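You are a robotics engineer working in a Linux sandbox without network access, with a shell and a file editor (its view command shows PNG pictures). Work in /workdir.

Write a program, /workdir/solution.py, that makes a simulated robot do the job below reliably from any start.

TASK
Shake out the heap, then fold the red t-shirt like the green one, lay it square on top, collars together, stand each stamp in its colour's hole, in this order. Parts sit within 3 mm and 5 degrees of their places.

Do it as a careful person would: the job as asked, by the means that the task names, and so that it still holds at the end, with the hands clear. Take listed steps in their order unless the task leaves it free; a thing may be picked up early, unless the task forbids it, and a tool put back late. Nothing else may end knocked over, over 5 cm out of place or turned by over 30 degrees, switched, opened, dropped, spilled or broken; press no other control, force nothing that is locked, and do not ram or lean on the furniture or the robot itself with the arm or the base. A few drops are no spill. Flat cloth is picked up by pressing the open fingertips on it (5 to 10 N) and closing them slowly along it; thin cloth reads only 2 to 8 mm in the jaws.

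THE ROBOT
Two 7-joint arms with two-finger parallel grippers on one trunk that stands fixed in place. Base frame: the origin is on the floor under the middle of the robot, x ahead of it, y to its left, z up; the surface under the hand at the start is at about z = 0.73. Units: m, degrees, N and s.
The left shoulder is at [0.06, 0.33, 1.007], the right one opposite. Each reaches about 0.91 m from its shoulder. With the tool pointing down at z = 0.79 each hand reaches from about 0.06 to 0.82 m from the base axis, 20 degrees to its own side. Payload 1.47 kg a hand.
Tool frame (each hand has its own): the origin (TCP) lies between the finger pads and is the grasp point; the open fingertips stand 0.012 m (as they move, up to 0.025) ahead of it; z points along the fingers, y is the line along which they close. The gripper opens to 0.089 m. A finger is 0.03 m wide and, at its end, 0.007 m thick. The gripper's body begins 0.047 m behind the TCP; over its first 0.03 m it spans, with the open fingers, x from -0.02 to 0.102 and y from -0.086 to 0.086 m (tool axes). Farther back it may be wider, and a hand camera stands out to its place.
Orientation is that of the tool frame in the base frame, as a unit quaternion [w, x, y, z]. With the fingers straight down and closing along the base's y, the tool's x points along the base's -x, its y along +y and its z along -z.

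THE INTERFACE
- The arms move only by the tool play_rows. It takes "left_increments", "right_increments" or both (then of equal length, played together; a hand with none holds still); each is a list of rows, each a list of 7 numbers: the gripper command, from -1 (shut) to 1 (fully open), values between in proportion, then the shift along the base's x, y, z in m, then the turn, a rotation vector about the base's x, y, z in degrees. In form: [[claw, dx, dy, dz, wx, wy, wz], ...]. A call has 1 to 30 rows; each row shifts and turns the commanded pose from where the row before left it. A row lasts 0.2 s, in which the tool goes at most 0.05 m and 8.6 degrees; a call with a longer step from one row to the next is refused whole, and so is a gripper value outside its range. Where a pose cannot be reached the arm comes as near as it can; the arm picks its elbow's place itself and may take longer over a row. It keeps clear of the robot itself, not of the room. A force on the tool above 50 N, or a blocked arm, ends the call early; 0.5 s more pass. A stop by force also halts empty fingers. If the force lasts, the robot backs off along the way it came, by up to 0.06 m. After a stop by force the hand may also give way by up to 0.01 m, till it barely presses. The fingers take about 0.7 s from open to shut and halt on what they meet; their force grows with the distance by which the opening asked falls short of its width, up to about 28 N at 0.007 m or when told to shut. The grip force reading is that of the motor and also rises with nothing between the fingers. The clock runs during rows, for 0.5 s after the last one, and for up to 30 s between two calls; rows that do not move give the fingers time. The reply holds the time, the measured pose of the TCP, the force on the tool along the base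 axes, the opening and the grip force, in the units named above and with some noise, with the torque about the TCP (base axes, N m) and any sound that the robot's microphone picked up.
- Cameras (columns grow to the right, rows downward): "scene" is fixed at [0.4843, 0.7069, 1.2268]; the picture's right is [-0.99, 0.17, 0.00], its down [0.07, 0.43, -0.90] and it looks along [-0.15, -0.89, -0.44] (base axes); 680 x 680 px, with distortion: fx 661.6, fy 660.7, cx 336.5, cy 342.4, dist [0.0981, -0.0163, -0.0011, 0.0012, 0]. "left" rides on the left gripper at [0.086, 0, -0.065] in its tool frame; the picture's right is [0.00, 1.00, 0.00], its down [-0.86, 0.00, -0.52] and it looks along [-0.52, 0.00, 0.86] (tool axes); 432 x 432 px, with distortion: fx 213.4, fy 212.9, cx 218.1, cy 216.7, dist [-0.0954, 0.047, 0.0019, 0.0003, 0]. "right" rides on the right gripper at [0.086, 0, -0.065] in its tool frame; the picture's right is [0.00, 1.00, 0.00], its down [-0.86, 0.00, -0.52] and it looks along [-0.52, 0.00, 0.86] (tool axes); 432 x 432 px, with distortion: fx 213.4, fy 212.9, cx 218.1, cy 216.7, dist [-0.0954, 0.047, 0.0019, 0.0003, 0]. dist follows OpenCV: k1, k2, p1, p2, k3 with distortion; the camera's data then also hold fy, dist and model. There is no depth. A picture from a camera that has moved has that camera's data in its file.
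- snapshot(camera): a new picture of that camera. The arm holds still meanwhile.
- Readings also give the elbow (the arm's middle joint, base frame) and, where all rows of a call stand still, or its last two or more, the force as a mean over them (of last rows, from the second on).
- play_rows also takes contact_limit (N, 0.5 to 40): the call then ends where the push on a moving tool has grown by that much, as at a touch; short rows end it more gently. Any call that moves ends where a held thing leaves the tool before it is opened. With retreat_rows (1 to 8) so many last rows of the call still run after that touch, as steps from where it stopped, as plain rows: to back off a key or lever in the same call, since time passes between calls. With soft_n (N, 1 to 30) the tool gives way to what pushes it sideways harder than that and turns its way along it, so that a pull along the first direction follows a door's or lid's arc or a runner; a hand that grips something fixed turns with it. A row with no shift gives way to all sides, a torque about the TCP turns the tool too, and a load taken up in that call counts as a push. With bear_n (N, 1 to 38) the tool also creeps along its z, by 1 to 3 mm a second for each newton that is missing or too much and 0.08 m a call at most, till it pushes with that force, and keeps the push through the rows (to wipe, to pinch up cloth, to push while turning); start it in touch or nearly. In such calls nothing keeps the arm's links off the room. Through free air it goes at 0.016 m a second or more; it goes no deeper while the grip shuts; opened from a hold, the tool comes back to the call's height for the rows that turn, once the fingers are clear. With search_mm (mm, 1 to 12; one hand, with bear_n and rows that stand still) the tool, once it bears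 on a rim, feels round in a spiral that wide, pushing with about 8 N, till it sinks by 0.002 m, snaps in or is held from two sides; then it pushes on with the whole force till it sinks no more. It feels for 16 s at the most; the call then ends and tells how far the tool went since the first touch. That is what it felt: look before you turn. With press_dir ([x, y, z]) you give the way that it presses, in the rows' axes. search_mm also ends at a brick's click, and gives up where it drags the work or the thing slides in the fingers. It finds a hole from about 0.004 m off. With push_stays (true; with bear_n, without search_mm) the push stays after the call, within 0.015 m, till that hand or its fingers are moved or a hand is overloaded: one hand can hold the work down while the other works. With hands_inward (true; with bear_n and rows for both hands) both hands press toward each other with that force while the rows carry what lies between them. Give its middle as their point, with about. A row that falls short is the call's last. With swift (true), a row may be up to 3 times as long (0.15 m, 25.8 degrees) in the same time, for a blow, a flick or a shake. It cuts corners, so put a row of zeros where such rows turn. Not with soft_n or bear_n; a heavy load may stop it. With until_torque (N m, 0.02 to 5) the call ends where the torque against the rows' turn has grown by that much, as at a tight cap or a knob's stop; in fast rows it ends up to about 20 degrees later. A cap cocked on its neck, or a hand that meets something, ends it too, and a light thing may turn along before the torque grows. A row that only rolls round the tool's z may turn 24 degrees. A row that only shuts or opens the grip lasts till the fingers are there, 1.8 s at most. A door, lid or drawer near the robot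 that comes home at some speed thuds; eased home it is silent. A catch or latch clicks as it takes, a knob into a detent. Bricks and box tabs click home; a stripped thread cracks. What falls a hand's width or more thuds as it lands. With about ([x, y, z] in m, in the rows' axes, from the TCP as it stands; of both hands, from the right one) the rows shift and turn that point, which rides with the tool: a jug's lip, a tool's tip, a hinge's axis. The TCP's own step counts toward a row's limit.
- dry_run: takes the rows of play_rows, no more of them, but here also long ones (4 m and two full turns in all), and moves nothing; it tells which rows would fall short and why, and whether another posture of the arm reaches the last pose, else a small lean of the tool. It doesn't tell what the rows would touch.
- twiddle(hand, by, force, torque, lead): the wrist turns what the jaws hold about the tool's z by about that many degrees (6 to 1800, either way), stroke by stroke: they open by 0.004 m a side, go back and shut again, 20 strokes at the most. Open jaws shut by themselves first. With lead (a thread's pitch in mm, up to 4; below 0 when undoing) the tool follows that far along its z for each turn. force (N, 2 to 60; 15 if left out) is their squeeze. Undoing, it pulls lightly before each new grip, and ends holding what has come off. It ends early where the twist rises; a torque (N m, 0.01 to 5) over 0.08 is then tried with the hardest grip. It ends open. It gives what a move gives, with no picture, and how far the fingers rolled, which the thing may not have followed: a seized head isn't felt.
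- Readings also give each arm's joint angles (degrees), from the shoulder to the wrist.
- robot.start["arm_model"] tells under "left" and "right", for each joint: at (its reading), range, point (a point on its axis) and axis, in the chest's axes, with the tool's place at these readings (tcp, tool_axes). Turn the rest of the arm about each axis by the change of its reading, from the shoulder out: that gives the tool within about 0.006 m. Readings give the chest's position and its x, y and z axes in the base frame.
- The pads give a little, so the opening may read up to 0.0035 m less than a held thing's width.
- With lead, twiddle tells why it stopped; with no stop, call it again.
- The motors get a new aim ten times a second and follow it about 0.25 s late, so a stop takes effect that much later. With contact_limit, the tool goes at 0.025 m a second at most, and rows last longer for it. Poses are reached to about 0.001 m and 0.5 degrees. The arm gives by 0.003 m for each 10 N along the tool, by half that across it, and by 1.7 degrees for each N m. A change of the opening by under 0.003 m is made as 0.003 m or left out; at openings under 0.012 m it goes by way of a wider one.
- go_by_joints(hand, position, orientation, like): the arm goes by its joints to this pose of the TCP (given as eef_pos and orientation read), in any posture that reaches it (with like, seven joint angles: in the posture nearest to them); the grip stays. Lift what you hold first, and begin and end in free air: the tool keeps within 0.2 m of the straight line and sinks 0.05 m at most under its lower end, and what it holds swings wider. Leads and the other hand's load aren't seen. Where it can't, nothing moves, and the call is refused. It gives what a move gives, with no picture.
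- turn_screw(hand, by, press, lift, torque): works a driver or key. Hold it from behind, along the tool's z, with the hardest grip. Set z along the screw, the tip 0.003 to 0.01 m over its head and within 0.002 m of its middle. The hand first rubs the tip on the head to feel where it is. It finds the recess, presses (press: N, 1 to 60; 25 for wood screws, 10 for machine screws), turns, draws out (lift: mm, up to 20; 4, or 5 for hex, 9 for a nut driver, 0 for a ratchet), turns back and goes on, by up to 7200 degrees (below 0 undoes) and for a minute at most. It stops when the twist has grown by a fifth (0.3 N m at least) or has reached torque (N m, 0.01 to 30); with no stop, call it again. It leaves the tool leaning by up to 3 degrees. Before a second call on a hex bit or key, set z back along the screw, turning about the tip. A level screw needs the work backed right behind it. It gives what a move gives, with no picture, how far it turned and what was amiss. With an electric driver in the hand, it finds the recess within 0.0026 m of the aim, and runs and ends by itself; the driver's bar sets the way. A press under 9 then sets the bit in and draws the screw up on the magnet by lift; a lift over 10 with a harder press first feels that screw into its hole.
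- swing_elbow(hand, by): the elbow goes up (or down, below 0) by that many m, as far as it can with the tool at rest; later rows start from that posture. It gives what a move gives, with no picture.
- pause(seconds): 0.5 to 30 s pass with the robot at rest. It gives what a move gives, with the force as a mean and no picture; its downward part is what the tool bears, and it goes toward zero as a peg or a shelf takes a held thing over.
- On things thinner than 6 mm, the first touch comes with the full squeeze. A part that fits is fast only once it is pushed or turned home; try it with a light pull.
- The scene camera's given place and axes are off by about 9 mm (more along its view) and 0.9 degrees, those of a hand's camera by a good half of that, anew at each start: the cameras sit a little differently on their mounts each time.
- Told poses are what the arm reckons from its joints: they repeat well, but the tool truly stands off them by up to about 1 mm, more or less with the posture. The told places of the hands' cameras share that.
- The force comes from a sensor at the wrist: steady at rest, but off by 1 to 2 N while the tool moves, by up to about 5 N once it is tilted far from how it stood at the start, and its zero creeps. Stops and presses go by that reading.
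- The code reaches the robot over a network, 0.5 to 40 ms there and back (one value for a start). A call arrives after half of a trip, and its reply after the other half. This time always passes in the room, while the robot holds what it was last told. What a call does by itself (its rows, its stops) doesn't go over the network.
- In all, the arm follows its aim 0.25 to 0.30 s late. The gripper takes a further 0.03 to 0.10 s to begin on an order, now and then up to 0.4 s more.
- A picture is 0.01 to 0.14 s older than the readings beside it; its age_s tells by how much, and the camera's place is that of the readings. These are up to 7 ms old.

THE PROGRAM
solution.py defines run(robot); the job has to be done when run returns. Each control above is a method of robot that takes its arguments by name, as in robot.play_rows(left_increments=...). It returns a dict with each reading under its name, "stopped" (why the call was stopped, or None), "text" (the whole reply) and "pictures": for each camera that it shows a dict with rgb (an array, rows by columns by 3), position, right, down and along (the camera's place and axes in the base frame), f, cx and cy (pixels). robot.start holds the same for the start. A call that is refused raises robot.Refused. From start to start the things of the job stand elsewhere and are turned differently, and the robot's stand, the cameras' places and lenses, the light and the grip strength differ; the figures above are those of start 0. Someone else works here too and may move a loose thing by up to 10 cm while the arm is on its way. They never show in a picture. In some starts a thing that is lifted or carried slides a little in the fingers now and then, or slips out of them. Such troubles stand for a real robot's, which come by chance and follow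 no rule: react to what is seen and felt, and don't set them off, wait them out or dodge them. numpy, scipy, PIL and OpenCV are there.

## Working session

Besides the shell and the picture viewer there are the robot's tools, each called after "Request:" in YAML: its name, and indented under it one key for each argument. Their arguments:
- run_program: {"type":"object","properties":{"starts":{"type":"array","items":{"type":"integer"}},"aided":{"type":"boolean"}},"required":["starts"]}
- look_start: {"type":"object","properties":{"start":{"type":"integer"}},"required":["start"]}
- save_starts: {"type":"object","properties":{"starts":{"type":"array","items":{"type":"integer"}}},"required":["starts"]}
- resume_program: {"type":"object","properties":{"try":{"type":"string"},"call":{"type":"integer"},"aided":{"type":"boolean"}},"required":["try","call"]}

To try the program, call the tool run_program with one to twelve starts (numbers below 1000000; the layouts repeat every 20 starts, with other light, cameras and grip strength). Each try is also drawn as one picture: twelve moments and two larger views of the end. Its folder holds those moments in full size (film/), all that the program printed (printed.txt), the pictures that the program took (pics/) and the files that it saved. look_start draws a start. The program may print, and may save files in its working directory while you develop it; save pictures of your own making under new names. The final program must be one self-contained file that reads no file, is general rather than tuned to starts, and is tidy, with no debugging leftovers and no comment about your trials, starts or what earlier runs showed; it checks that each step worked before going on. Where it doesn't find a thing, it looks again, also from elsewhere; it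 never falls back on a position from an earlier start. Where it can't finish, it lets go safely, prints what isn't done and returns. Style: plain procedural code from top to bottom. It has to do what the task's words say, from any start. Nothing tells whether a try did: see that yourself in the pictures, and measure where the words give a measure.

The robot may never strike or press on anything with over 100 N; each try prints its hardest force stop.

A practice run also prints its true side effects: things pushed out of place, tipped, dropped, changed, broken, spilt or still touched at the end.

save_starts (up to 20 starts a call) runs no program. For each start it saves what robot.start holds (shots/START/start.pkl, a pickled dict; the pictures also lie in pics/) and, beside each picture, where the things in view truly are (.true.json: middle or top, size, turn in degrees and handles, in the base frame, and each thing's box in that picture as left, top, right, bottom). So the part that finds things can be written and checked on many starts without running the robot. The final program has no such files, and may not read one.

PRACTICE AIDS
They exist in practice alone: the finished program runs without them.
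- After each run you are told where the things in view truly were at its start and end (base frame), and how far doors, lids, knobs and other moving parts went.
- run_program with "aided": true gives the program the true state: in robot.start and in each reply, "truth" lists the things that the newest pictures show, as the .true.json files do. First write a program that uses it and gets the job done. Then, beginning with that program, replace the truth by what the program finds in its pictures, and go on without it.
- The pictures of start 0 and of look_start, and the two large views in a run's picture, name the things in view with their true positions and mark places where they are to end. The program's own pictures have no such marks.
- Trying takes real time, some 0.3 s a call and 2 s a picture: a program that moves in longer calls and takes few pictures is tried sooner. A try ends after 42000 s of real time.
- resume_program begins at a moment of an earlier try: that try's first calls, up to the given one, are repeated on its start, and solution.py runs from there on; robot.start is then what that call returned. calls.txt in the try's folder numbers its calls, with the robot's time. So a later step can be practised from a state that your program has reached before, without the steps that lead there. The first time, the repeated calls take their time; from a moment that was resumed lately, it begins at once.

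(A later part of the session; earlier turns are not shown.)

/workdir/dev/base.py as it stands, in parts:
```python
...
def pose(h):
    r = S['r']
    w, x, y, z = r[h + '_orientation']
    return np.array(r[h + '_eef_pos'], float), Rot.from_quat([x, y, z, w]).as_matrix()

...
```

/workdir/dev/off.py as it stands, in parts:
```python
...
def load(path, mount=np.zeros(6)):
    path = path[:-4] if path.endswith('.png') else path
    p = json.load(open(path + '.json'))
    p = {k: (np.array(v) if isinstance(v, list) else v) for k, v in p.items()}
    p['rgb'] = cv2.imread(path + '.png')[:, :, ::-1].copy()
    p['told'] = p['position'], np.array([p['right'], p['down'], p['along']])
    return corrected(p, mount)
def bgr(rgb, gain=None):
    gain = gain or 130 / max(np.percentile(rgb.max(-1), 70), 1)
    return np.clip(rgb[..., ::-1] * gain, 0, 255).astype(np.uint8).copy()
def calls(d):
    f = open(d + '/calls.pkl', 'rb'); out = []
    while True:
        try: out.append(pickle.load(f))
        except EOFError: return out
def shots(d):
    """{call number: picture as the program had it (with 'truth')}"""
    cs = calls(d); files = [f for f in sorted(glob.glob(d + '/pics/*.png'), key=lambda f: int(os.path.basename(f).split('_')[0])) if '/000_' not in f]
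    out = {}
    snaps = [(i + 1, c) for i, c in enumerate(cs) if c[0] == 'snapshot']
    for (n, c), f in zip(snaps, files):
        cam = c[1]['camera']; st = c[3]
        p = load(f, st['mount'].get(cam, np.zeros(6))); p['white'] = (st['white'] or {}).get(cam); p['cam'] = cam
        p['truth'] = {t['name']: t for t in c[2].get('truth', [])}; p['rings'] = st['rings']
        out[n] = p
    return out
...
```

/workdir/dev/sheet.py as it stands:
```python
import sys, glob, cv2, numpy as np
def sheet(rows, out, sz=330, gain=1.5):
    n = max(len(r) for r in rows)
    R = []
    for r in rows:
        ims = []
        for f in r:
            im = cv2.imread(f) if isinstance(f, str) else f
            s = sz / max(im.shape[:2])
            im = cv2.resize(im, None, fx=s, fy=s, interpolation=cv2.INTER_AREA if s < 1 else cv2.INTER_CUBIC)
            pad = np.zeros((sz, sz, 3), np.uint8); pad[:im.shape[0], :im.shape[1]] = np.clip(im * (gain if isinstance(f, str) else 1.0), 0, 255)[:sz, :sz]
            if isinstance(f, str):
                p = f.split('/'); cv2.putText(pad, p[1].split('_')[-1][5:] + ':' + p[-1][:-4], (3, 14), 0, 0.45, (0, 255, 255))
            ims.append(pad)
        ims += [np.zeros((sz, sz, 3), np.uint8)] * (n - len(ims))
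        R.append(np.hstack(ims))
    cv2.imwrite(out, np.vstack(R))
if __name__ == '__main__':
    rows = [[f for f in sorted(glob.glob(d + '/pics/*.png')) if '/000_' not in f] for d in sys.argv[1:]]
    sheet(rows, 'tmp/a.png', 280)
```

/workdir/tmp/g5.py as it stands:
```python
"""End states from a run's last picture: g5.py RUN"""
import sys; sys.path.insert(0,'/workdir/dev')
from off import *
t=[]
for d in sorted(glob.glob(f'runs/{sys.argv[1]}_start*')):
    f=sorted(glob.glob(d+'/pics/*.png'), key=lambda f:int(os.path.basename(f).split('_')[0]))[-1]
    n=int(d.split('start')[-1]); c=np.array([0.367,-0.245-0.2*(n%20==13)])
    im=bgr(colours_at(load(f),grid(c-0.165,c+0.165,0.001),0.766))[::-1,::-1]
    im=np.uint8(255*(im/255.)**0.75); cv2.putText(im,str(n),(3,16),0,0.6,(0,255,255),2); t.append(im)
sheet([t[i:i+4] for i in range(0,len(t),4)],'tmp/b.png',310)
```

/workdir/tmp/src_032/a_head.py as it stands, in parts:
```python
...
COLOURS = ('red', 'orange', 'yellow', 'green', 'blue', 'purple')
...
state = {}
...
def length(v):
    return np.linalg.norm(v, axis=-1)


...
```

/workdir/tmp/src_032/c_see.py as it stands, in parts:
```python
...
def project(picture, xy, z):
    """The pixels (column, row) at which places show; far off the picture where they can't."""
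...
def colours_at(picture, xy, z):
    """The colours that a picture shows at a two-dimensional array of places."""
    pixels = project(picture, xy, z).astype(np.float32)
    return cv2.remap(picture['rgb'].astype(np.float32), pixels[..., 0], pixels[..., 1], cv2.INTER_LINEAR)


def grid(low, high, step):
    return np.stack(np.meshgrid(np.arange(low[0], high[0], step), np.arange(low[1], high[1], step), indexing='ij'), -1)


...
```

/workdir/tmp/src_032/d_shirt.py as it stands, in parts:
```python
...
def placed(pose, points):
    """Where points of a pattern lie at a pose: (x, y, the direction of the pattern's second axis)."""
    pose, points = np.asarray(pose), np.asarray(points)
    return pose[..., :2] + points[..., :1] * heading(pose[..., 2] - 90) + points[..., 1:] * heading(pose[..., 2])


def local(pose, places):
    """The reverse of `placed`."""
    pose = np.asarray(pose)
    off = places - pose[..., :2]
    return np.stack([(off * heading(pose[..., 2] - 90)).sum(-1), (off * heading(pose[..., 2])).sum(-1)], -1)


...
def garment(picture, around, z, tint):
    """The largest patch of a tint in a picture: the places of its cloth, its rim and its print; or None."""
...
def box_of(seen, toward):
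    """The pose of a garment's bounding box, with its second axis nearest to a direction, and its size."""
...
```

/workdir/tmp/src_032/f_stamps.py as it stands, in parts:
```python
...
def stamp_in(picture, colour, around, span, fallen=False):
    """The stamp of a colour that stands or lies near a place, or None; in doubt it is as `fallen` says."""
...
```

Request:
run_program:
  starts: [214,215,216,217,218,219,220,221,222,223,224,226]

```text
start 214: the program ran to its end; ended at 826 s after 498 calls; force stops 0; side effects: none; picture: runs/032_start214/film.png
truly, at the start (base frame, m): red t-shirt middle [0.414, 0.168, 0.758], its own corners (two of the hem, then the upper outer ends) [[0.362, 0.207, 0.732], [0.357, 0.116, 0.732], [0.376, 0.079, 0.731], [0.403, 0.26, 0.731]], the middle of its top edge [0.499, 0.112, 0.732], 21% lying open; red peg stamp middle [0.622, -0.221, 0.758], turned -123.0 degrees; orange peg stamp middle [0.651, -0.125, 0.758], turned -73.0 degrees; yellow peg stamp middle [0.632, -0.357, 0.758], turned -102.0 degrees; green peg stamp middle [0.585, -0.164, 0.758], turned -91.0 degrees; blue peg stamp middle [0.581, -0.357, 0.758], turned -114.0 degrees; purple peg stamp middle [0.619, -0.273, 0.758], turned -104.0 degrees; folded green t-shirt middle [0.367, -0.268, 0.744], turned -91.0 degrees; gift tray middle [0.367, -0.245, 0.742], turned -90.0 degrees
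truly, at the end (base frame, m): red t-shirt middle [0.355, -0.277, 0.769], its own corners (two of the hem, then the upper outer ends) [[0.474, -0.207, 0.761], [0.453, -0.341, 0.761], [0.389, -0.304, 0.782], [0.327, -0.292, 0.769]], the middle of its top edge [0.456, -0.27, 0.762], 27% lying open; red peg stamp middle [0.48, -0.132, 0.762], turned -107.0 degrees; orange peg stamp middle [0.434, -0.132, 0.762], turned 17.0 degrees; yellow peg stamp middle [0.389, -0.133, 0.762], turned -147.0 degrees; green peg stamp middle [0.343, -0.133, 0.762], turned -136.0 degrees; blue peg stamp middle [0.296, -0.132, 0.762], turned -100.0 degrees; purple peg stamp middle [0.251, -0.133, 0.762], turned 1.0 degrees; folded green t-shirt middle [0.367, -0.272, 0.744], turned -91.0 degrees; gift tray middle [0.366, -0.249, 0.742], turned -90.0 degrees
Done: the red t-shirt lies folded on the green one and the stamps stand in their holes.

start 215: the program ran to its end; ended at 5086 s after 2793 calls; force stops 0; side effects: none; picture: runs/032_start215/film.png
truly, at the start (base frame, m): red t-shirt middle [0.415, 0.145, 0.757], its own corners (two of the hem, then the upper outer ends) [[0.414, 0.134, 0.731], [0.443, 0.185, 0.731], [0.463, 0.22, 0.732], [0.369, 0.065, 0.731]], the middle of its top edge [0.511, 0.191, 0.733], 24% lying open; red peg stamp middle [0.648, -0.193, 0.758], turned -68.0 degrees; orange peg stamp middle [0.576, -0.123, 0.758], turned -80.0 degrees; yellow peg stamp middle [0.612, -0.259, 0.758], turned -74.0 degrees; green peg stamp middle [0.601, -0.205, 0.758], turned -81.0 degrees; blue peg stamp middle [0.681, -0.266, 0.758], turned -51.0 degrees; purple peg stamp middle [0.651, -0.144, 0.758], turned -103.0 degrees; folded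 green t-shirt middle [0.367, -0.268, 0.744], turned -91.0 degrees; gift tray middle [0.367, -0.245, 0.742], turned -90.0 degrees
truly, at the end (base frame, m): red t-shirt middle [0.36, -0.27, 0.768], its own corners (two of the hem, then the upper outer ends) [[0.466, -0.222, 0.761], [0.456, -0.294, 0.77], [0.425, -0.319, 0.778], [0.376, -0.312, 0.763]], the middle of its top edge [0.469, -0.269, 0.764], 26% lying open; red peg stamp middle [0.482, -0.129, 0.762], turned -68.0 degrees; orange peg stamp middle [0.437, -0.13, 0.762], turned -80.0 degrees; yellow peg stamp middle [0.39, -0.129, 0.762], turned -29.0 degrees; green peg stamp middle [0.345, -0.13, 0.762], turned -126.0 degrees; blue peg stamp middle [0.298, -0.13, 0.762], turned -8.0 degrees; purple peg stamp middle [0.253, -0.129, 0.762], turned -149.0 degrees; folded green t-shirt middle [0.368, -0.269, 0.744], turned -91.0 degrees; gift tray middle [0.367, -0.246, 0.742], turned -90.0 degrees
Done: the red t-shirt lies folded on the green one and the stamps stand in their holes.

start 216: the program ran to its end; ended at 2776 s after 1557 calls; force stops 0; side effects: none; picture: runs/032_start216/film.png
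truly, at the start (base frame, m): red t-shirt middle [0.406, 0.164, 0.757], its own corners (two of the hem, then the upper outer ends) [[0.395, 0.162, 0.731], [0.451, 0.145, 0.731], [0.489, 0.132, 0.732], [0.318, 0.193, 0.731]], the middle of its top edge [0.47, 0.079, 0.733], 25% lying open; red peg stamp middle [0.65, -0.204, 0.758], turned -104.0 degrees; orange peg stamp middle [0.626, -0.124, 0.758], turned -82.0 degrees; yellow peg stamp middle [0.62, -0.386, 0.758], turned -102.0 degrees; green peg stamp middle [0.545, -0.171, 0.758], turned -102.0 degrees; blue peg stamp middle [0.649, -0.246, 0.758], turned -105.0 degrees; purple peg stamp middle [0.546, -0.091, 0.758], turned -64.0 degrees; folded green t-shirt middle [0.367, -0.268, 0.744], turned -91.0 degrees; gift tray middle [0.367, -0.245, 0.742], turned -90.0 degrees
truly, at the end (base frame, m): red t-shirt middle [0.359, -0.267, 0.768], its own corners (two of the hem, then the upper outer ends) [[0.465, -0.207, 0.763], [0.448, -0.29, 0.766], [0.434, -0.289, 0.776], [0.354, -0.287, 0.763]], the middle of its top edge [0.465, -0.264, 0.76], 27% lying open; red peg stamp middle [0.479, -0.122, 0.762], turned -103.0 degrees; orange peg stamp middle [0.433, -0.123, 0.762], turned -67.0 degrees; yellow peg stamp middle [0.386, -0.123, 0.762], turned -147.0 degrees; green peg stamp middle [0.34, -0.123, 0.762], turned -131.0 degrees; blue peg stamp middle [0.295, -0.124, 0.762], turned -29.0 degrees; purple peg stamp middle [0.249, -0.124, 0.762], turned -21.0 degrees; folded green t-shirt middle [0.365, -0.264, 0.744], turned -91.0 degrees; gift tray middle [0.365, -0.241, 0.742], turned -90.0 degrees
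Done: the red t-shirt lies folded on the green one and the stamps stand in their holes.

start 217: the program ran to its end; ended at 1622 s after 902 calls; force stops 0; side effects: none; picture: runs/032_start217/film.png
truly, at the start (base frame, m): red t-shirt middle [0.426, 0.144, 0.757], its own corners (two of the hem, then the upper outer ends) [[0.433, 0.135, 0.731], [0.421, 0.193, 0.731], [0.414, 0.232, 0.732], [0.442, 0.053, 0.731]], the middle of its top edge [0.47, 0.241, 0.733], 24% lying open; red peg stamp middle [0.604, -0.331, 0.758], turned -73.0 degrees; orange peg stamp middle [0.576, -0.109, 0.758], turned -80.0 degrees; yellow peg stamp middle [0.539, -0.425, 0.758], turned -106.0 degrees; green peg stamp middle [0.658, -0.153, 0.758], turned -85.0 degrees; blue peg stamp middle [0.65, -0.314, 0.758], turned -74.0 degrees; purple peg stamp middle [0.624, -0.099, 0.758], turned -59.0 degrees; folded green t-shirt middle [0.367, -0.268, 0.744], turned -91.0 degrees; gift tray middle [0.367, -0.245, 0.742], turned -90.0 degrees
truly, at the end (base frame, m): red t-shirt middle [0.353, -0.27, 0.768], its own corners (two of the hem, then the upper outer ends) [[0.442, -0.238, 0.775], [0.454, -0.285, 0.761], [0.394, -0.344, 0.777], [0.389, -0.275, 0.762]], the middle of its top edge [0.46, -0.26, 0.761], 27% lying open; red peg stamp middle [0.481, -0.128, 0.762], turned -43.0 degrees; orange peg stamp middle [0.436, -0.128, 0.762], turned -65.0 degrees; yellow peg stamp middle [0.389, -0.128, 0.762], turned 180.0 degrees; green peg stamp middle [0.343, -0.128, 0.762], turned -145.0 degrees; blue peg stamp middle [0.298, -0.128, 0.762], turned -119.0 degrees; purple peg stamp middle [0.251, -0.129, 0.762], turned -89.0 degrees; folded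 green t-shirt middle [0.367, -0.269, 0.744], turned -91.0 degrees; gift tray middle [0.367, -0.245, 0.742], turned -90.0 degrees
Done: the red t-shirt lies folded on the green one and the stamps stand in their holes.

start 218: the program ran to its end; ended at 1014 s after 580 calls; force stops 0; side effects: none; picture: runs/032_start218/film.png
truly, at the start (base frame, m): red t-shirt middle [0.426, 0.15, 0.758], its own corners (two of the hem, then the upper outer ends) [[0.459, 0.093, 0.732], [0.499, 0.176, 0.732], [0.496, 0.217, 0.731], [0.401, 0.061, 0.731]], the middle of its top edge [0.369, 0.235, 0.732], 20% lying open; red peg stamp middle [0.678, -0.279, 0.758], turned -129.0 degrees; orange peg stamp middle [0.626, -0.157, 0.758], turned -128.0 degrees; yellow peg stamp middle [0.621, -0.348, 0.758], turned -96.0 degrees; green peg stamp middle [0.57, -0.12, 0.758], turned -58.0 degrees; blue peg stamp middle [0.682, -0.19, 0.758], turned -84.0 degrees; purple peg stamp middle [0.635, -0.095, 0.758], turned -75.0 degrees; folded green t-shirt middle [0.367, -0.268, 0.744], turned -91.0 degrees; gift tray middle [0.367, -0.245, 0.742], turned -90.0 degrees
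truly, at the end (base frame, m): red t-shirt middle [0.358, -0.27, 0.769], its own corners (two of the hem, then the upper outer ends) [[0.46, -0.241, 0.767], [0.452, -0.3, 0.762], [0.428, -0.302, 0.777], [0.342, -0.29, 0.771]], the middle of its top edge [0.468, -0.256, 0.773], 25% lying open; red peg stamp middle [0.483, -0.131, 0.762], turned -128.0 degrees; orange peg stamp middle [0.436, -0.131, 0.762], turned -127.0 degrees; yellow peg stamp middle [0.391, -0.13, 0.762], turned -142.0 degrees; green peg stamp middle [0.346, -0.13, 0.762], turned -102.0 degrees; blue peg stamp middle [0.299, -0.131, 0.762], turned -84.0 degrees; purple peg stamp middle [0.253, -0.131, 0.762], turned -135.0 degrees; folded green t-shirt middle [0.368, -0.27, 0.744], turned -91.0 degrees; gift tray middle [0.368, -0.247, 0.742], turned -90.0 degrees
Done: the red t-shirt lies folded on the green one and the stamps stand in their holes.

start 219: the program ran to its end; ended at 3168 s after 1790 calls; force stops 0; side effects: none; picture: runs/032_start219/film.png
truly, at the start (base frame, m): red t-shirt middle [0.432, 0.155, 0.758], its own corners (two of the hem, then the upper outer ends) [[0.492, 0.131, 0.732], [0.472, 0.22, 0.732], [0.445, 0.25, 0.731], [0.467, 0.069, 0.731]], the middle of its top edge [0.334, 0.186, 0.732], 20% lying open; red peg stamp middle [0.616, -0.171, 0.758], turned -65.0 degrees; orange peg stamp middle [0.682, -0.13, 0.758], turned -63.0 degrees; yellow peg stamp middle [0.672, -0.262, 0.758], turned -113.0 degrees; green peg stamp middle [0.605, -0.237, 0.758], turned -114.0 degrees; blue peg stamp middle [0.676, -0.333, 0.758], turned -89.0 degrees; purple peg stamp middle [0.54, -0.176, 0.758], turned -93.0 degrees; folded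 green t-shirt middle [0.367, -0.268, 0.744], turned -91.0 degrees; gift tray middle [0.367, -0.245, 0.742], turned -90.0 degrees
truly, at the end (base frame, m): red t-shirt middle [0.358, -0.267, 0.768], its own corners (two of the hem, then the upper outer ends) [[0.469, -0.239, 0.763], [0.447, -0.277, 0.769], [0.403, -0.304, 0.786], [0.401, -0.298, 0.763]], the middle of its top edge [0.459, -0.273, 0.763], 25% lying open; red peg stamp middle [0.483, -0.125, 0.762], turned -51.0 degrees; orange peg stamp middle [0.436, -0.125, 0.762], turned 12.0 degrees; yellow peg stamp middle [0.391, -0.125, 0.762], turned -82.0 degrees; green peg stamp middle [0.346, -0.125, 0.762], turned -55.0 degrees; blue peg stamp middle [0.298, -0.125, 0.762], turned -134.0 degrees; purple peg stamp middle [0.253, -0.125, 0.762], turned 132.0 degrees; folded green t-shirt middle [0.368, -0.266, 0.744], turned -91.0 degrees; gift tray middle [0.368, -0.243, 0.742], turned -90.0 degrees
Done: the red t-shirt lies folded on the green one and the stamps stand in their holes.

start 220: the program ran to its end; ended at 660 s after 375 calls; force stops 0; side effects: none; picture: runs/032_start220/film.png
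truly, at the start (base frame, m): red t-shirt middle [0.429, 0.168, 0.758], its own corners (two of the hem, then the upper outer ends) [[0.465, 0.223, 0.732], [0.373, 0.222, 0.732], [0.338, 0.201, 0.731], [0.52, 0.186, 0.731]], the middle of its top edge [0.379, 0.08, 0.732], 20% lying open; red peg stamp middle [0.68, -0.219, 0.758], turned -70.0 degrees; orange peg stamp middle [0.627, -0.098, 0.758], turned -68.0 degrees; yellow peg stamp middle [0.665, -0.285, 0.758], turned -101.0 degrees; green peg stamp middle [0.601, -0.187, 0.758], turned -107.0 degrees; blue peg stamp middle [0.586, -0.362, 0.758], turned -116.0 degrees; purple peg stamp middle [0.552, -0.259, 0.758], turned -94.0 degrees; folded green t-shirt middle [0.367, -0.268, 0.744], turned -91.0 degrees; gift tray middle [0.367, -0.245, 0.742], turned -90.0 degrees
truly, at the end (base frame, m): red t-shirt middle [0.364, -0.269, 0.768], its own corners (two of the hem, then the upper outer ends) [[0.452, -0.233, 0.772], [0.439, -0.295, 0.759], [0.432, -0.231, 0.781], [0.397, -0.305, 0.764]], the middle of its top edge [0.481, -0.253, 0.756], 27% lying open; red peg stamp middle [0.483, -0.13, 0.762], turned -40.0 degrees; orange peg stamp middle [0.437, -0.13, 0.762], turned -68.0 degrees; yellow peg stamp middle [0.392, -0.13, 0.762], turned 139.0 degrees; green peg stamp middle [0.346, -0.129, 0.762], turned -152.0 degrees; blue peg stamp middle [0.3, -0.129, 0.762], turned 169.0 degrees; purple peg stamp middle [0.254, -0.129, 0.762], turned -124.0 degrees; folded green t-shirt middle [0.368, -0.269, 0.744], turned -92.0 degrees; gift tray middle [0.368, -0.246, 0.742], turned -90.0 degrees
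Done: the red t-shirt lies folded on the green one and the stamps stand in their holes.

start 221: the program ran to its end; ended at 1391 s after 800 calls; force stops 0; side effects: none; picture: runs/032_start221/film.png
truly, at the start (base frame, m): red t-shirt middle [0.419, 0.15, 0.758], its own corners (two of the hem, then the upper outer ends) [[0.406, 0.085, 0.732], [0.491, 0.122, 0.732], [0.515, 0.154, 0.731], [0.341, 0.099, 0.731]], the middle of its top edge [0.431, 0.251, 0.732], 20% lying open; red peg stamp middle [0.674, -0.138, 0.758], turned -116.0 degrees; orange peg stamp middle [0.596, -0.18, 0.758], turned -115.0 degrees; yellow peg stamp middle [0.611, -0.411, 0.758], turned -53.0 degrees; green peg stamp middle [0.647, -0.181, 0.758], turned -102.0 degrees; blue peg stamp middle [0.67, -0.327, 0.758], turned -118.0 degrees; purple peg stamp middle [0.574, -0.279, 0.758], turned -124.0 degrees; folded green t-shirt middle [0.367, -0.268, 0.744], turned -91.0 degrees; gift tray middle [0.367, -0.245, 0.742], turned -90.0 degrees
truly, at the end (base frame, m): red t-shirt middle [0.362, -0.268, 0.768], its own corners (two of the hem, then the upper outer ends) [[0.465, -0.216, 0.764], [0.471, -0.315, 0.762], [0.428, -0.309, 0.771], [0.381, -0.292, 0.76]], the middle of its top edge [0.468, -0.251, 0.767], 27% lying open; red peg stamp middle [0.486, -0.131, 0.762], turned 149.0 degrees; orange peg stamp middle [0.44, -0.131, 0.762], turned -115.0 degrees; yellow peg stamp middle [0.394, -0.131, 0.762], turned -144.0 degrees; green peg stamp middle [0.348, -0.13, 0.762], turned -163.0 degrees; blue peg stamp middle [0.302, -0.13, 0.762], turned -165.0 degrees; purple peg stamp middle [0.256, -0.129, 0.762], turned -160.0 degrees;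 folded green t-shirt middle [0.37, -0.27, 0.744], turned -92.0 degrees; gift tray middle [0.37, -0.247, 0.742], turned -90.0 degrees
Done: the red t-shirt lies folded on the green one and the stamps stand in their holes.

start 222: the program ran to its end; ended at 1615 s after 923 calls; force stops 0; side effects: none; picture: runs/032_start222/film.png
truly, at the start (base frame, m): red t-shirt middle [0.431, 0.154, 0.758], its own corners (two of the hem, then the upper outer ends) [[0.489, 0.124, 0.732], [0.478, 0.215, 0.732], [0.453, 0.248, 0.731], [0.458, 0.065, 0.731]], the middle of its top edge [0.337, 0.194, 0.732], 20% lying open; red peg stamp middle [0.644, -0.241, 0.758], turned -57.0 degrees; orange peg stamp middle [0.686, -0.157, 0.758], turned -102.0 degrees; yellow peg stamp middle [0.659, -0.292, 0.758], turned -124.0 degrees; green peg stamp middle [0.598, -0.227, 0.758], turned -54.0 degrees; blue peg stamp middle [0.578, -0.344, 0.758], turned -60.0 degrees; purple peg stamp middle [0.608, -0.127, 0.758], turned -67.0 degrees; folded green t-shirt middle [0.367, -0.268, 0.744], turned -91.0 degrees; gift tray middle [0.367, -0.245, 0.742], turned -90.0 degrees
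truly, at the end (base frame, m): red t-shirt middle [0.359, -0.275, 0.767], its own corners (two of the hem, then the upper outer ends) [[0.46, -0.226, 0.764], [0.446, -0.316, 0.777], [0.414, -0.318, 0.779], [0.385, -0.301, 0.759]], the middle of its top edge [0.463, -0.278, 0.761], 29% lying open; red peg stamp middle [0.477, -0.13, 0.762], turned -57.0 degrees; orange peg stamp middle [0.431, -0.131, 0.762], turned 34.0 degrees; yellow peg stamp middle [0.385, -0.131, 0.762], turned -18.0 degrees; green peg stamp middle [0.34, -0.132, 0.762], turned 112.0 degrees; blue peg stamp middle [0.294, -0.132, 0.762], turned -75.0 degrees; purple peg stamp middle [0.247, -0.133, 0.762], turned -52.0 degrees; folded green t-shirt middle [0.364, -0.271, 0.744], turned -91.0 degrees; gift tray middle [0.364, -0.248, 0.742], turned -89.0 degrees
Done: the red t-shirt lies folded on the green one and the stamps stand in their holes.

start 223: the program ran to its end; ended at 1924 s after 1065 calls; force stops 0; side effects: none; picture: runs/032_start223/film.png
truly, at the start (base frame, m): red t-shirt middle [0.426, 0.15, 0.758], its own corners (two of the hem, then the upper outer ends) [[0.455, 0.091, 0.732], [0.5, 0.171, 0.732], [0.5, 0.211, 0.731], [0.394, 0.062, 0.731]], the middle of its top edge [0.375, 0.238, 0.732], 20% lying open; red peg stamp middle [0.61, -0.211, 0.758], turned -121.0 degrees; orange peg stamp middle [0.632, -0.151, 0.758], turned -101.0 degrees; yellow peg stamp middle [0.666, -0.366, 0.758], turned -96.0 degrees; green peg stamp middle [0.634, -0.105, 0.758], turned -56.0 degrees; blue peg stamp middle [0.66, -0.218, 0.758], turned -57.0 degrees; purple peg stamp middle [0.549, -0.267, 0.758], turned -120.0 degrees; folded green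 t-shirt middle [0.367, -0.268, 0.744], turned -91.0 degrees; gift tray middle [0.367, -0.245, 0.742], turned -90.0 degrees
truly, at the end (base frame, m): red t-shirt middle [0.359, -0.267, 0.768], its own corners (two of the hem, then the upper outer ends) [[0.461, -0.241, 0.766], [0.458, -0.298, 0.761], [0.403, -0.219, 0.78], [0.383, -0.292, 0.762]], the middle of its top edge [0.469, -0.259, 0.774], 26% lying open; red peg stamp middle [0.482, -0.126, 0.762], turned -91.0 degrees; orange peg stamp middle [0.436, -0.126, 0.762], turned -101.0 degrees; yellow peg stamp middle [0.389, -0.127, 0.762], turned 145.0 degrees; green peg stamp middle [0.344, -0.127, 0.762], turned 19.0 degrees; blue peg stamp middle [0.299, -0.127, 0.762], turned -12.0 degrees; purple peg stamp middle [0.252, -0.127, 0.762], turned -149.0 degrees; folded green t-shirt middle [0.367, -0.268, 0.744], turned -91.0 degrees; gift tray middle [0.367, -0.244, 0.742], turned -90.0 degrees
Done: the red t-shirt lies folded on the green one and the stamps stand in their holes.

start 224: the program ran to its end; ended at 1611 s after 909 calls; force stops 0; side effects: none; picture: runs/032_start224/film.png
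truly, at the start (base frame, m): red t-shirt middle [0.432, 0.164, 0.758], its own corners (two of the hem, then the upper outer ends) [[0.492, 0.191, 0.732], [0.413, 0.238, 0.732], [0.373, 0.239, 0.731], [0.519, 0.129, 0.731]], the middle of its top edge [0.343, 0.115, 0.732], 20% lying open; red peg stamp middle [0.636, -0.302, 0.758], turned -106.0 degrees; orange peg stamp middle [0.608, -0.185, 0.758], turned -75.0 degrees; yellow peg stamp middle [0.623, -0.356, 0.758], turned -76.0 degrees; green peg stamp middle [0.58, -0.127, 0.758], turned -65.0 degrees; blue peg stamp middle [0.579, -0.309, 0.758], turned -61.0 degrees; purple peg stamp middle [0.684, -0.109, 0.758], turned -106.0 degrees; folded green t-shirt middle [0.367, -0.268, 0.744], turned -91.0 degrees; gift tray middle [0.367, -0.245, 0.742], turned -90.0 degrees
truly, at the end (base frame, m): red t-shirt middle [0.363, -0.269, 0.768], its own corners (two of the hem, then the upper outer ends) [[0.454, -0.225, 0.773], [0.45, -0.338, 0.771], [0.434, -0.324, 0.779], [0.359, -0.276, 0.761]], the middle of its top edge [0.468, -0.256, 0.762], 29% lying open; red peg stamp middle [0.483, -0.128, 0.762], turned -106.0 degrees; orange peg stamp middle [0.436, -0.128, 0.762], turned -75.0 degrees; yellow peg stamp middle [0.39, -0.128, 0.762], turned -121.0 degrees; green peg stamp middle [0.345, -0.128, 0.762], turned -110.0 degrees; blue peg stamp middle [0.3, -0.128, 0.762], turned 164.0 degrees; purple peg stamp middle [0.253, -0.129, 0.762], turned -47.0 degrees; folded green t-shirt middle [0.368, -0.268, 0.744], turned -91.0 degrees; gift tray middle [0.368, -0.245, 0.742], turned -90.0 degrees
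Done: the red t-shirt lies folded on the green one and the stamps stand in their holes.

start 226: the program ran to its end; ended at 1596 s after 913 calls; force stops 0; side effects: none; picture: runs/032_start226/film.png
truly, at the start (base frame, m): red t-shirt middle [0.413, 0.166, 0.758], its own corners (two of the hem, then the upper outer ends) [[0.356, 0.199, 0.732], [0.364, 0.107, 0.732], [0.387, 0.074, 0.731], [0.39, 0.256, 0.731]], the middle of its top edge [0.505, 0.122, 0.732], 20% lying open; red peg stamp middle [0.667, -0.193, 0.758], turned -106.0 degrees; orange peg stamp middle [0.581, -0.105, 0.758], turned -109.0 degrees; yellow peg stamp middle [0.623, -0.354, 0.758], turned -78.0 degrees; green peg stamp middle [0.642, -0.127, 0.758], turned -74.0 degrees; blue peg stamp middle [0.581, -0.297, 0.758], turned -112.0 degrees; purple peg stamp middle [0.543, -0.234, 0.758], turned -88.0 degrees; folded green t-shirt middle [0.367, -0.268, 0.744], turned -91.0 degrees; gift tray middle [0.367, -0.245, 0.742], turned -90.0 degrees
truly, at the end (base frame, m): red t-shirt middle [0.35, -0.27, 0.768], its own corners (two of the hem, then the upper outer ends) [[0.437, -0.233, 0.775], [0.458, -0.294, 0.761], [0.42, -0.267, 0.77], [0.338, -0.291, 0.769]], the middle of its top edge [0.457, -0.247, 0.77], 27% lying open; red peg stamp middle [0.477, -0.129, 0.762], turned -105.0 degrees; orange peg stamp middle [0.432, -0.129, 0.762], turned -109.0 degrees; yellow peg stamp middle [0.385, -0.129, 0.762], turned -123.0 degrees; green peg stamp middle [0.339, -0.13, 0.762], turned 16.0 degrees; blue peg stamp middle [0.294, -0.13, 0.762], turned -126.0 degrees; purple peg stamp middle [0.247, -0.13, 0.762], turned 124.0 degrees; folded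 green t-shirt middle [0.363, -0.27, 0.744], turned -91.0 degrees; gift tray middle [0.363, -0.246, 0.742], turned -90.0 degrees
Done: the red t-shirt lies folded on the green one and the stamps stand in their holes.
```

```bash
cd /workdir && cmp solution.py tmp/solution_032.py && cmp solution.py runs/032_start214/solution.py && echo same; python3 tmp/g5.py 032; python3 tmp/g6.py 032; cat runs/032_start*/printed.txt | sort | uniq -c
```

```text
same
214 llllllchlllchchllllchchchchllllchllchl
215 llllllchlllchchchchchchl
216 llllllchchchchchcllllclllllchl
217 llllllchlllchchchchchchl
218 llllllchchchchchchlllchl
219 llllllchchchchchchl
220 llllllchchchchchchl
221 llllllchlllcllllchchllllllchchchchcllllcllllllchl
222 llllllchchchchlllchchllllchchllllchl
223 llllllchchchchchchl
224 llllllchchchchchchl
226 llllllchchchchchcllllclllllchl
     12 Done: the red t-shirt lies folded on the green one and the stamps stand in their holes.
```

View /workdir/tmp/b.png

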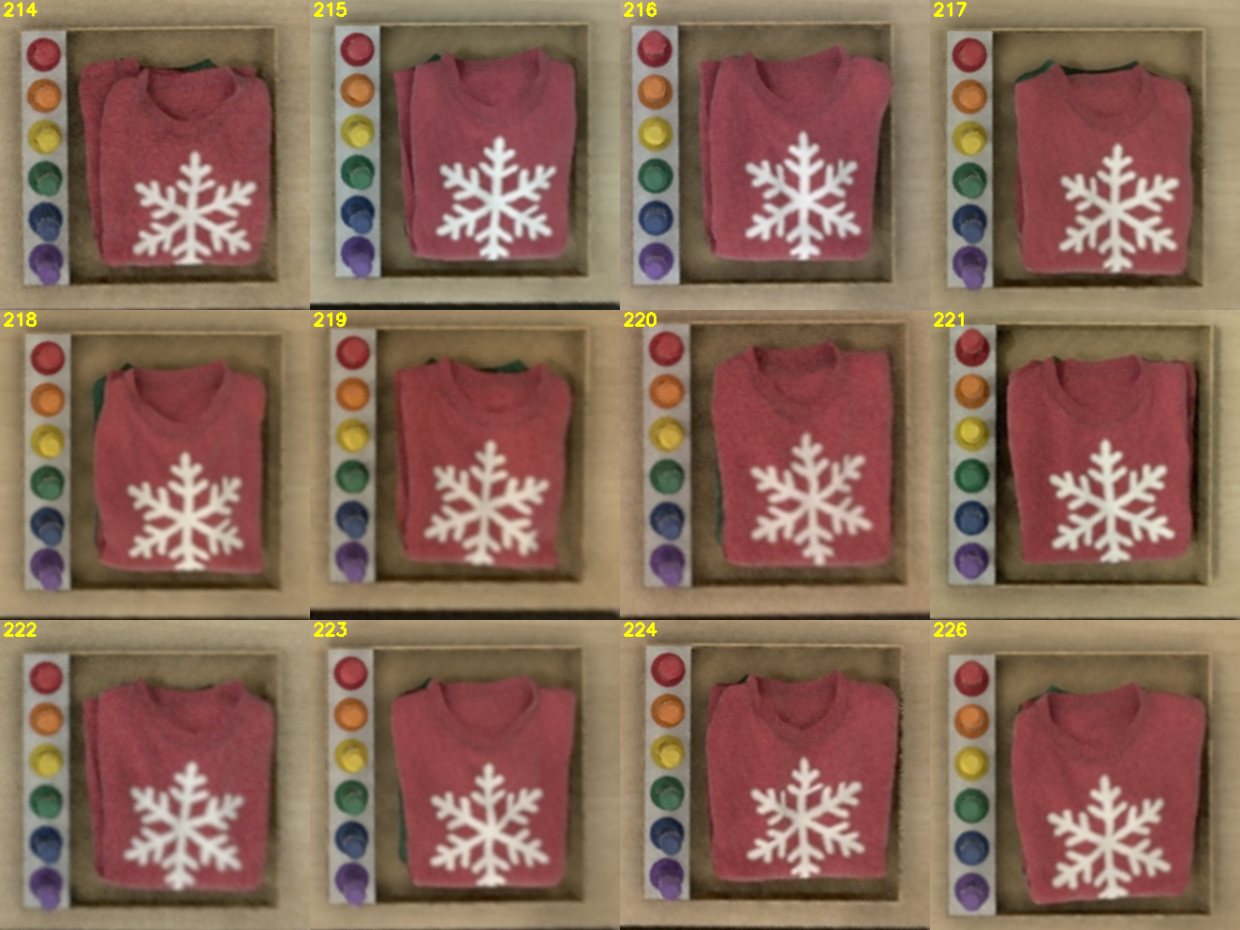

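```bash
cd /workdir && sed -n '/^def garment/,/^def work_pose/p' src/d_shirt.py | head -70; python3 - <<'EOF'
import json,glob
f=glob.glob('/workdir/shots/0/pics/*scene*.true.json')[0]
d=json.load(open(f))
for t in (d if isinstance(d,list) else d.get('things',d)):
    if 'green t' in str(t): print(t)
EOF
```

```text
def garment(picture, around, z, tint):
    """The largest patch of a tint in a picture: the places of its cloth, its rim and its print; or None."""
    places = grid(np.array(around) - 0.45, np.array(around) + 0.45, CELL)
    view, tinted = colours_at(picture, places, z) / picture['white'], dye(picture, places, z, tint) > 0.3
    depth = np.abs(view[..., 0] - view[..., 1])
    dyed = np.uint8(tinted & (depth > 0.3 * depth[tinted].sum() / max(tinted.sum(), 1)))
    rim = rim_of(dyed)
    if rim is None or cv2.contourArea(rim) * CELL ** 2 < 0.005:
        return None
    inner = cv2.erode(cv2.fillPoly(np.zeros_like(dyed), [cv2.convexHull(rim)], 1), np.ones((3, 3)))
    white = (view[..., 0] < 1.18 * view[..., 2]) & (view.min(-1) > 0.45) & (inner > dyed)
    rim = rim_of(dyed | white)
    cloth = cv2.fillPoly(np.zeros_like(dyed), [rim], 1) > 0
    return {'cloth': places[cloth], 'rim': places[rim[:, 0, 1], rim[:, 0, 0]], 'print': places[white & cloth]}


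def work_pose():
{'name': 'folded green t-shirt', 'centre': [0.367, -0.268, 0.744], 'size': [0.189, 0.229, 0.021], 'yaw': -91.0, 'tilt': 0, 'foot_top_z': [0.734, 0.755], 'box': [234, 303, 372, 361]}
```

```bash
cd /workdir && cat > tmp/g14.py <<'EOF'
import sys; sys.path.insert(0,'/workdir/dev')
import off
from off import *
D=pickle.load(open('/tmp/stamps_032.pkl','rb'))
for n,(P,rings) in D.items():
    if len(P)<=19: continue
    state['rings']=dict(rings); print('==',n)
    for i,p in enumerate(P):
        if p['kind']=='close':
            aim=p['tcp'][:2]
            found=[(length(s[0]-aim),c,s) for c in COLOURS for s in [stamp_in(p,c,aim,0.07)] if s is not None]
            if not found: print('  ',p['name'],'close: none at',aim); continue
            d,c,s=min(found,key=lambda f:abs(f[0]-0.04))
            print('  ',p['name'],c,s[0].round(3),'up' if s[1][2] else 'lying','->',''.join(q['kind'][0] for q in P[i+1:i+3]))
EOF
python3 tmp/g14.py
```

```text
== 214
   328 purple [ 0.62  -0.274] up -> hl
   362 purple [0.427 0.023] up -> hc
   379 blue [ 0.581 -0.358] up -> hl
   418 blue [0.43  0.021] up -> hc
   435 orange [ 0.652 -0.126] up -> hc
   452 yellow [ 0.633 -0.357] up -> hc
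   469 orange [ 0.653 -0.127] up -> hl
   507 orange [0.429 0.019] up -> hl
   534 red [ 0.624 -0.222] up -> hl
== 215
   2751 purple [ 0.652 -0.144] up -> hl
   2783 purple [0.432 0.024] up -> hc
   2799 blue [ 0.683 -0.267] up -> hc
   2815 green [ 0.603 -0.204] up -> hc
   2831 yellow [ 0.614 -0.261] up -> hc
   2847 orange [ 0.577 -0.123] up -> hc
   2863 red [ 0.65  -0.193] up -> hl
== 216
   1469 blue [ 0.649 -0.245] up -> hc
   1485 green [ 0.545 -0.168] up -> hc
   1501 yellow [ 0.621 -0.383] up -> hc
   1518 orange [ 0.628 -0.122] up -> hc
   1534 red [ 0.652 -0.201] up -> hc
   1549 purple [ 0.577 -0.088] lying -> ll
   1580 purple [0.503 0.031] lying -> ll
   1615 purple [ 0.328 -0.002] up -> hl
== 217
   836 purple [ 0.623 -0.099] up -> hl
   869 purple [0.425 0.023] up -> hc
   885 blue [ 0.649 -0.314] up -> hc
   902 green [ 0.657 -0.153] up -> hc
   918 yellow [ 0.538 -0.423] up -> hc
   934 orange [ 0.576 -0.11 ] up -> hc
   951 red [ 0.604 -0.332] up -> hl
== 218
   504 purple [ 0.636 -0.095] up -> hc
   520 blue [ 0.683 -0.191] up -> hc
   537 green [ 0.571 -0.121] up -> hc
   554 yellow [ 0.623 -0.348] up -> hc
   570 orange [ 0.63  -0.158] up -> hc
   587 red [ 0.68 -0.28] up -> hl
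   620 red [0.431 0.021] up -> hl
== 221
   581 purple [ 0.574 -0.279] up -> hl
   614 purple [0.429 0.024] up -> ll
   643 blue [ 0.671 -0.327] up -> hc
   659 green [ 0.648 -0.182] up -> hl
   706 green [ 0.35  -0.016] up -> hc
   722 yellow [ 0.612 -0.41 ] up -> hc
   740 orange [ 0.597 -0.18 ] up -> hc
   756 red [ 0.675 -0.138] up -> hc
   771 purple [0.457 0.039] lying -> ll
   803 purple [0.512 0.019] lying -> ll
   843 purple [ 0.338 -0.011] up -> hl
== 222
   780 purple [ 0.61  -0.128] up -> hc
   797 blue [ 0.578 -0.345] up -> hc
   813 green [ 0.598 -0.227] up -> hc
   830 yellow [ 0.661 -0.294] up -> hl
   863 yellow [0.429 0.02 ] up -> hc
   879 orange [ 0.688 -0.16 ] up -> hl
   917 orange [0.426 0.019] up -> hc
   933 red [ 0.647 -0.242] up -> hl
   971 red [0.422 0.021] up -> hl
== 226
   810 blue [ 0.578 -0.298] up -> hc
   826 green [ 0.641 -0.128] up -> hc
   843 yellow [ 0.622 -0.355] up -> hc
   859 orange [ 0.58  -0.106] up -> hc
   876 red [ 0.666 -0.194] up -> hc
   891 purple [ 0.523 -0.229] up -> ll
   924 purple [0.506 0.033] lying -> ll
   958 purple [ 0.329 -0.01 ] up -> hl
```

```bash
cd /workdir && cat > tmp/g15.py <<'EOF'
import sys; sys.path.insert(0,'/workdir/dev')
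import off
from off import *
G={214:(0.367,-0.272,-91,0.456,-0.27),215:(0.368,-0.269,-91,0.469,-0.269),216:(0.365,-0.264,-91,0.465,-0.264),217:(0.367,-0.269,-91,0.46,-0.26),
218:(0.368,-0.27,-91,0.468,-0.256),219:(0.368,-0.266,-91,0.459,-0.273),220:(0.368,-0.269,-92,0.481,-0.253),221:(0.37,-0.27,-92,0.468,-0.251),
222:(0.364,-0.271,-91,0.463,-0.278),223:(0.367,-0.268,-91,0.469,-0.259),224:(0.368,-0.268,-91,0.468,-0.256),226:(0.363,-0.27,-91,0.457,-0.247)}
D=pickle.load(open('/tmp/stamps_032.pkl','rb'))
size=np.array([0.189,0.229])
for n,(P,rings) in D.items():
    g=G[n]; pose=np.array([g[0],g[1],g[2]+90])
    red=garment(P[-1],pose[:2],0.768,'red')
    rim=local(pose,red['rim'])
    beyond=np.r_[rim.max(0),-rim.min(0)]-np.tile(size,2)/2
    box,s=box_of(red,0)
    print(n,'edges beyond green (right, far, left, near) mm',np.round(1000*beyond),'size diff',np.round(1000*(s-size)),'turn %.1f'%(box[2]-pose[2]),'neck',np.round(1000*local(pose,np.array(g[3:]))))
EOF
python3 tmp/g15.py
cat > tmp/g16.py <<'EOF'
import sys; sys.path.insert(0,'/workdir/dev')
from off import *
rows=[]
for n,xy in ((216,(0.555,-0.091)),(226,(0.535,-0.234))):
    d=f'runs/032_start{n}'; t=[]
    for f in sorted(glob.glob(d+'/pics/*.png'), key=lambda f:int(os.path.basename(f).split('_')[0])):
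        if 'scene' in f: continue
        p=load(f); u=project(p,np.array(xy),0.755)
        if np.all((u>25)&(u<407)) and length(p['place'][:2]-xy)<0.3 and p['place'][2]>1.0:
            im=bgr(colours_at(p,grid(np.array(xy)-0.05,np.array(xy)+0.05,0.001)[:100,:100],0.755))[::-1,::-1].copy()
            cv2.putText(im,os.path.basename(f).split('_')[0],(2,12),0,0.4,(0,255,255),1); t.append(im)
    print(n,len(t))
    t+= [np.zeros_like(t[0])]*(-len(t)%13)
    rows+=[np.hstack(t[i:i+13]) for i in range(0,len(t),13)]+[np.full((8,1300,3),255,np.uint8)]
cv2.imwrite('tmp/c.png',np.vstack(rows))
EOF
python3 tmp/g16.py
```

```text
214 edges beyond green (right, far, left, near) mm [11. -5. 11.  4.] size diff [21.  2.] turn 2.7 neck [-4. 89.]
215 edges beyond green (right, far, left, near) mm [3. 2. 9. 4.] size diff [11.  5.] turn 0.8 neck [ -2. 101.]
216 edges beyond green (right, far, left, near) mm [14.  0.  3.  1.] size diff [18.  4.] turn -2.0 neck [ -2. 100.]
217 edges beyond green (right, far, left, near) mm [  6. -12.   1.   9.] size diff [ 5. -3.] turn 1.0 neck [-11.  93.]
218 edges beyond green (right, far, left, near) mm [-1.  0. -2.  2.] size diff [-3.  3.] turn 0.2 neck [-16. 100.]
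219 edges beyond green (right, far, left, near) mm [-2. -5.  7.  7.] size diff [6. 1.] turn -0.9 neck [ 5. 91.]
220 edges beyond green (right, far, left, near) mm [3. 9. 3. 2.] size diff [5. 7.] turn 4.4 neck [-20. 112.]
221 edges beyond green (right, far, left, near) mm [ 4. -5. 10.  2.] size diff [14. -9.] turn 4.5 neck [-22.  97.]
222 edges beyond green (right, far, left, near) mm [12.  1. 11.  2.] size diff [23.  4.] turn 2.3 neck [ 5. 99.]
223 edges beyond green (right, far, left, near) mm [ 6. -4.  7.  6.] size diff [14.  3.] turn 3.0 neck [-11. 102.]
224 edges beyond green (right, far, left, near) mm [13.  0.  8.  3.] size diff [21.  4.] turn -0.4 neck [-14. 100.]
226 edges beyond green (right, far, left, near) mm [12. -8.  6. 17.] size diff [19.  7.] turn 0.9 neck [-25.  94.]
216 67
226 40
```

View /workdir/tmp/c.png

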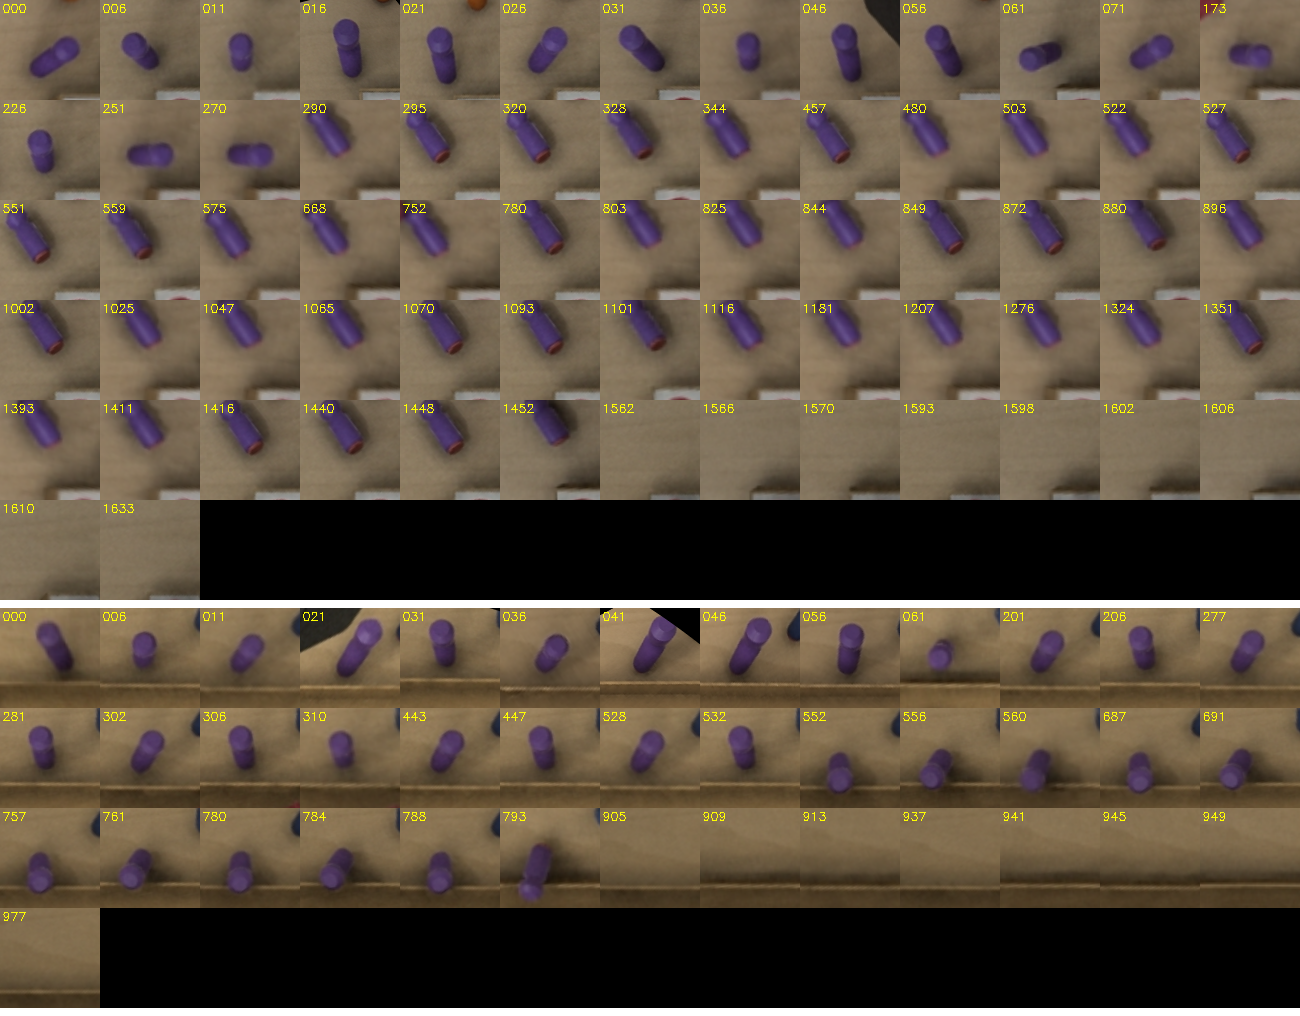

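```bash
cd /workdir && cat > tmp/g17.py <<'EOF'
import sys; sys.path.insert(0,'/workdir/dev')
from off import *
D=pickle.load(open('/tmp/stamps_032.pkl','rb'))
G={214:(0.367,-0.272,-1),226:(0.363,-0.27,-1)}; t=[]
for n,g in G.items():
    P=D[n][0]; c=np.array(g[:2]); step=0.0005
    im=bgr(colours_at(P[-1],grid(c-0.15,c+0.15,step)[:600,:600],0.768))
    im=np.uint8(255*(im/255.)**0.75)
    box=placed(np.array(g),np.array([(1,1),(1,-1),(-1,-1),(-1,1)])*(0.0945,0.1145))
    cv2.polylines(im,[np.int32((box-c+0.15)[:,::-1]/step)],True,(0,255,0),1)
    im=im[::-1,::-1].copy(); cv2.putText(im,str(n),(3,16),0,0.6,(0,255,255),2)
    for k in range(0,600,20): cv2.line(im,(k,30),(k,38),(255,255,255),1)
    t.append(im)
cv2.imwrite('tmp/b.png',np.hstack(t))
EOF
python3 tmp/g17.py; python3 - <<'EOF'
import glob,os
d='/workdir/runs/032_start221'
L=open(d+'/calls.txt').read().strip().split('\n')
fs=[os.path.basename(f) for f in sorted(glob.glob(d+'/pics/*.png'), key=lambda f:int(os.path.basename(f).split('_')[0])) if '/000_' not in f]
idx=[i for i,l in enumerate(L) if 'snapshot' in l]
i=idx[fs.index('614_right.png')]
print('\n'.join(L[i-2:i+10]))
EOF
```

```text
557 990.5 s go_by_joints
558 991.9 s play_rows
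559 991.9 s snapshot
560 992.9 s play_rows
561 995.6 s play_rows
562 996.8 s play_rows
563 998.3 s play_rows
564 999.3 s play_rows
565 1002.5 s go_by_joints
566 1004.0 s play_rows
567 1005.8 s go_by_joints
568 1006.8 s play_rows
```

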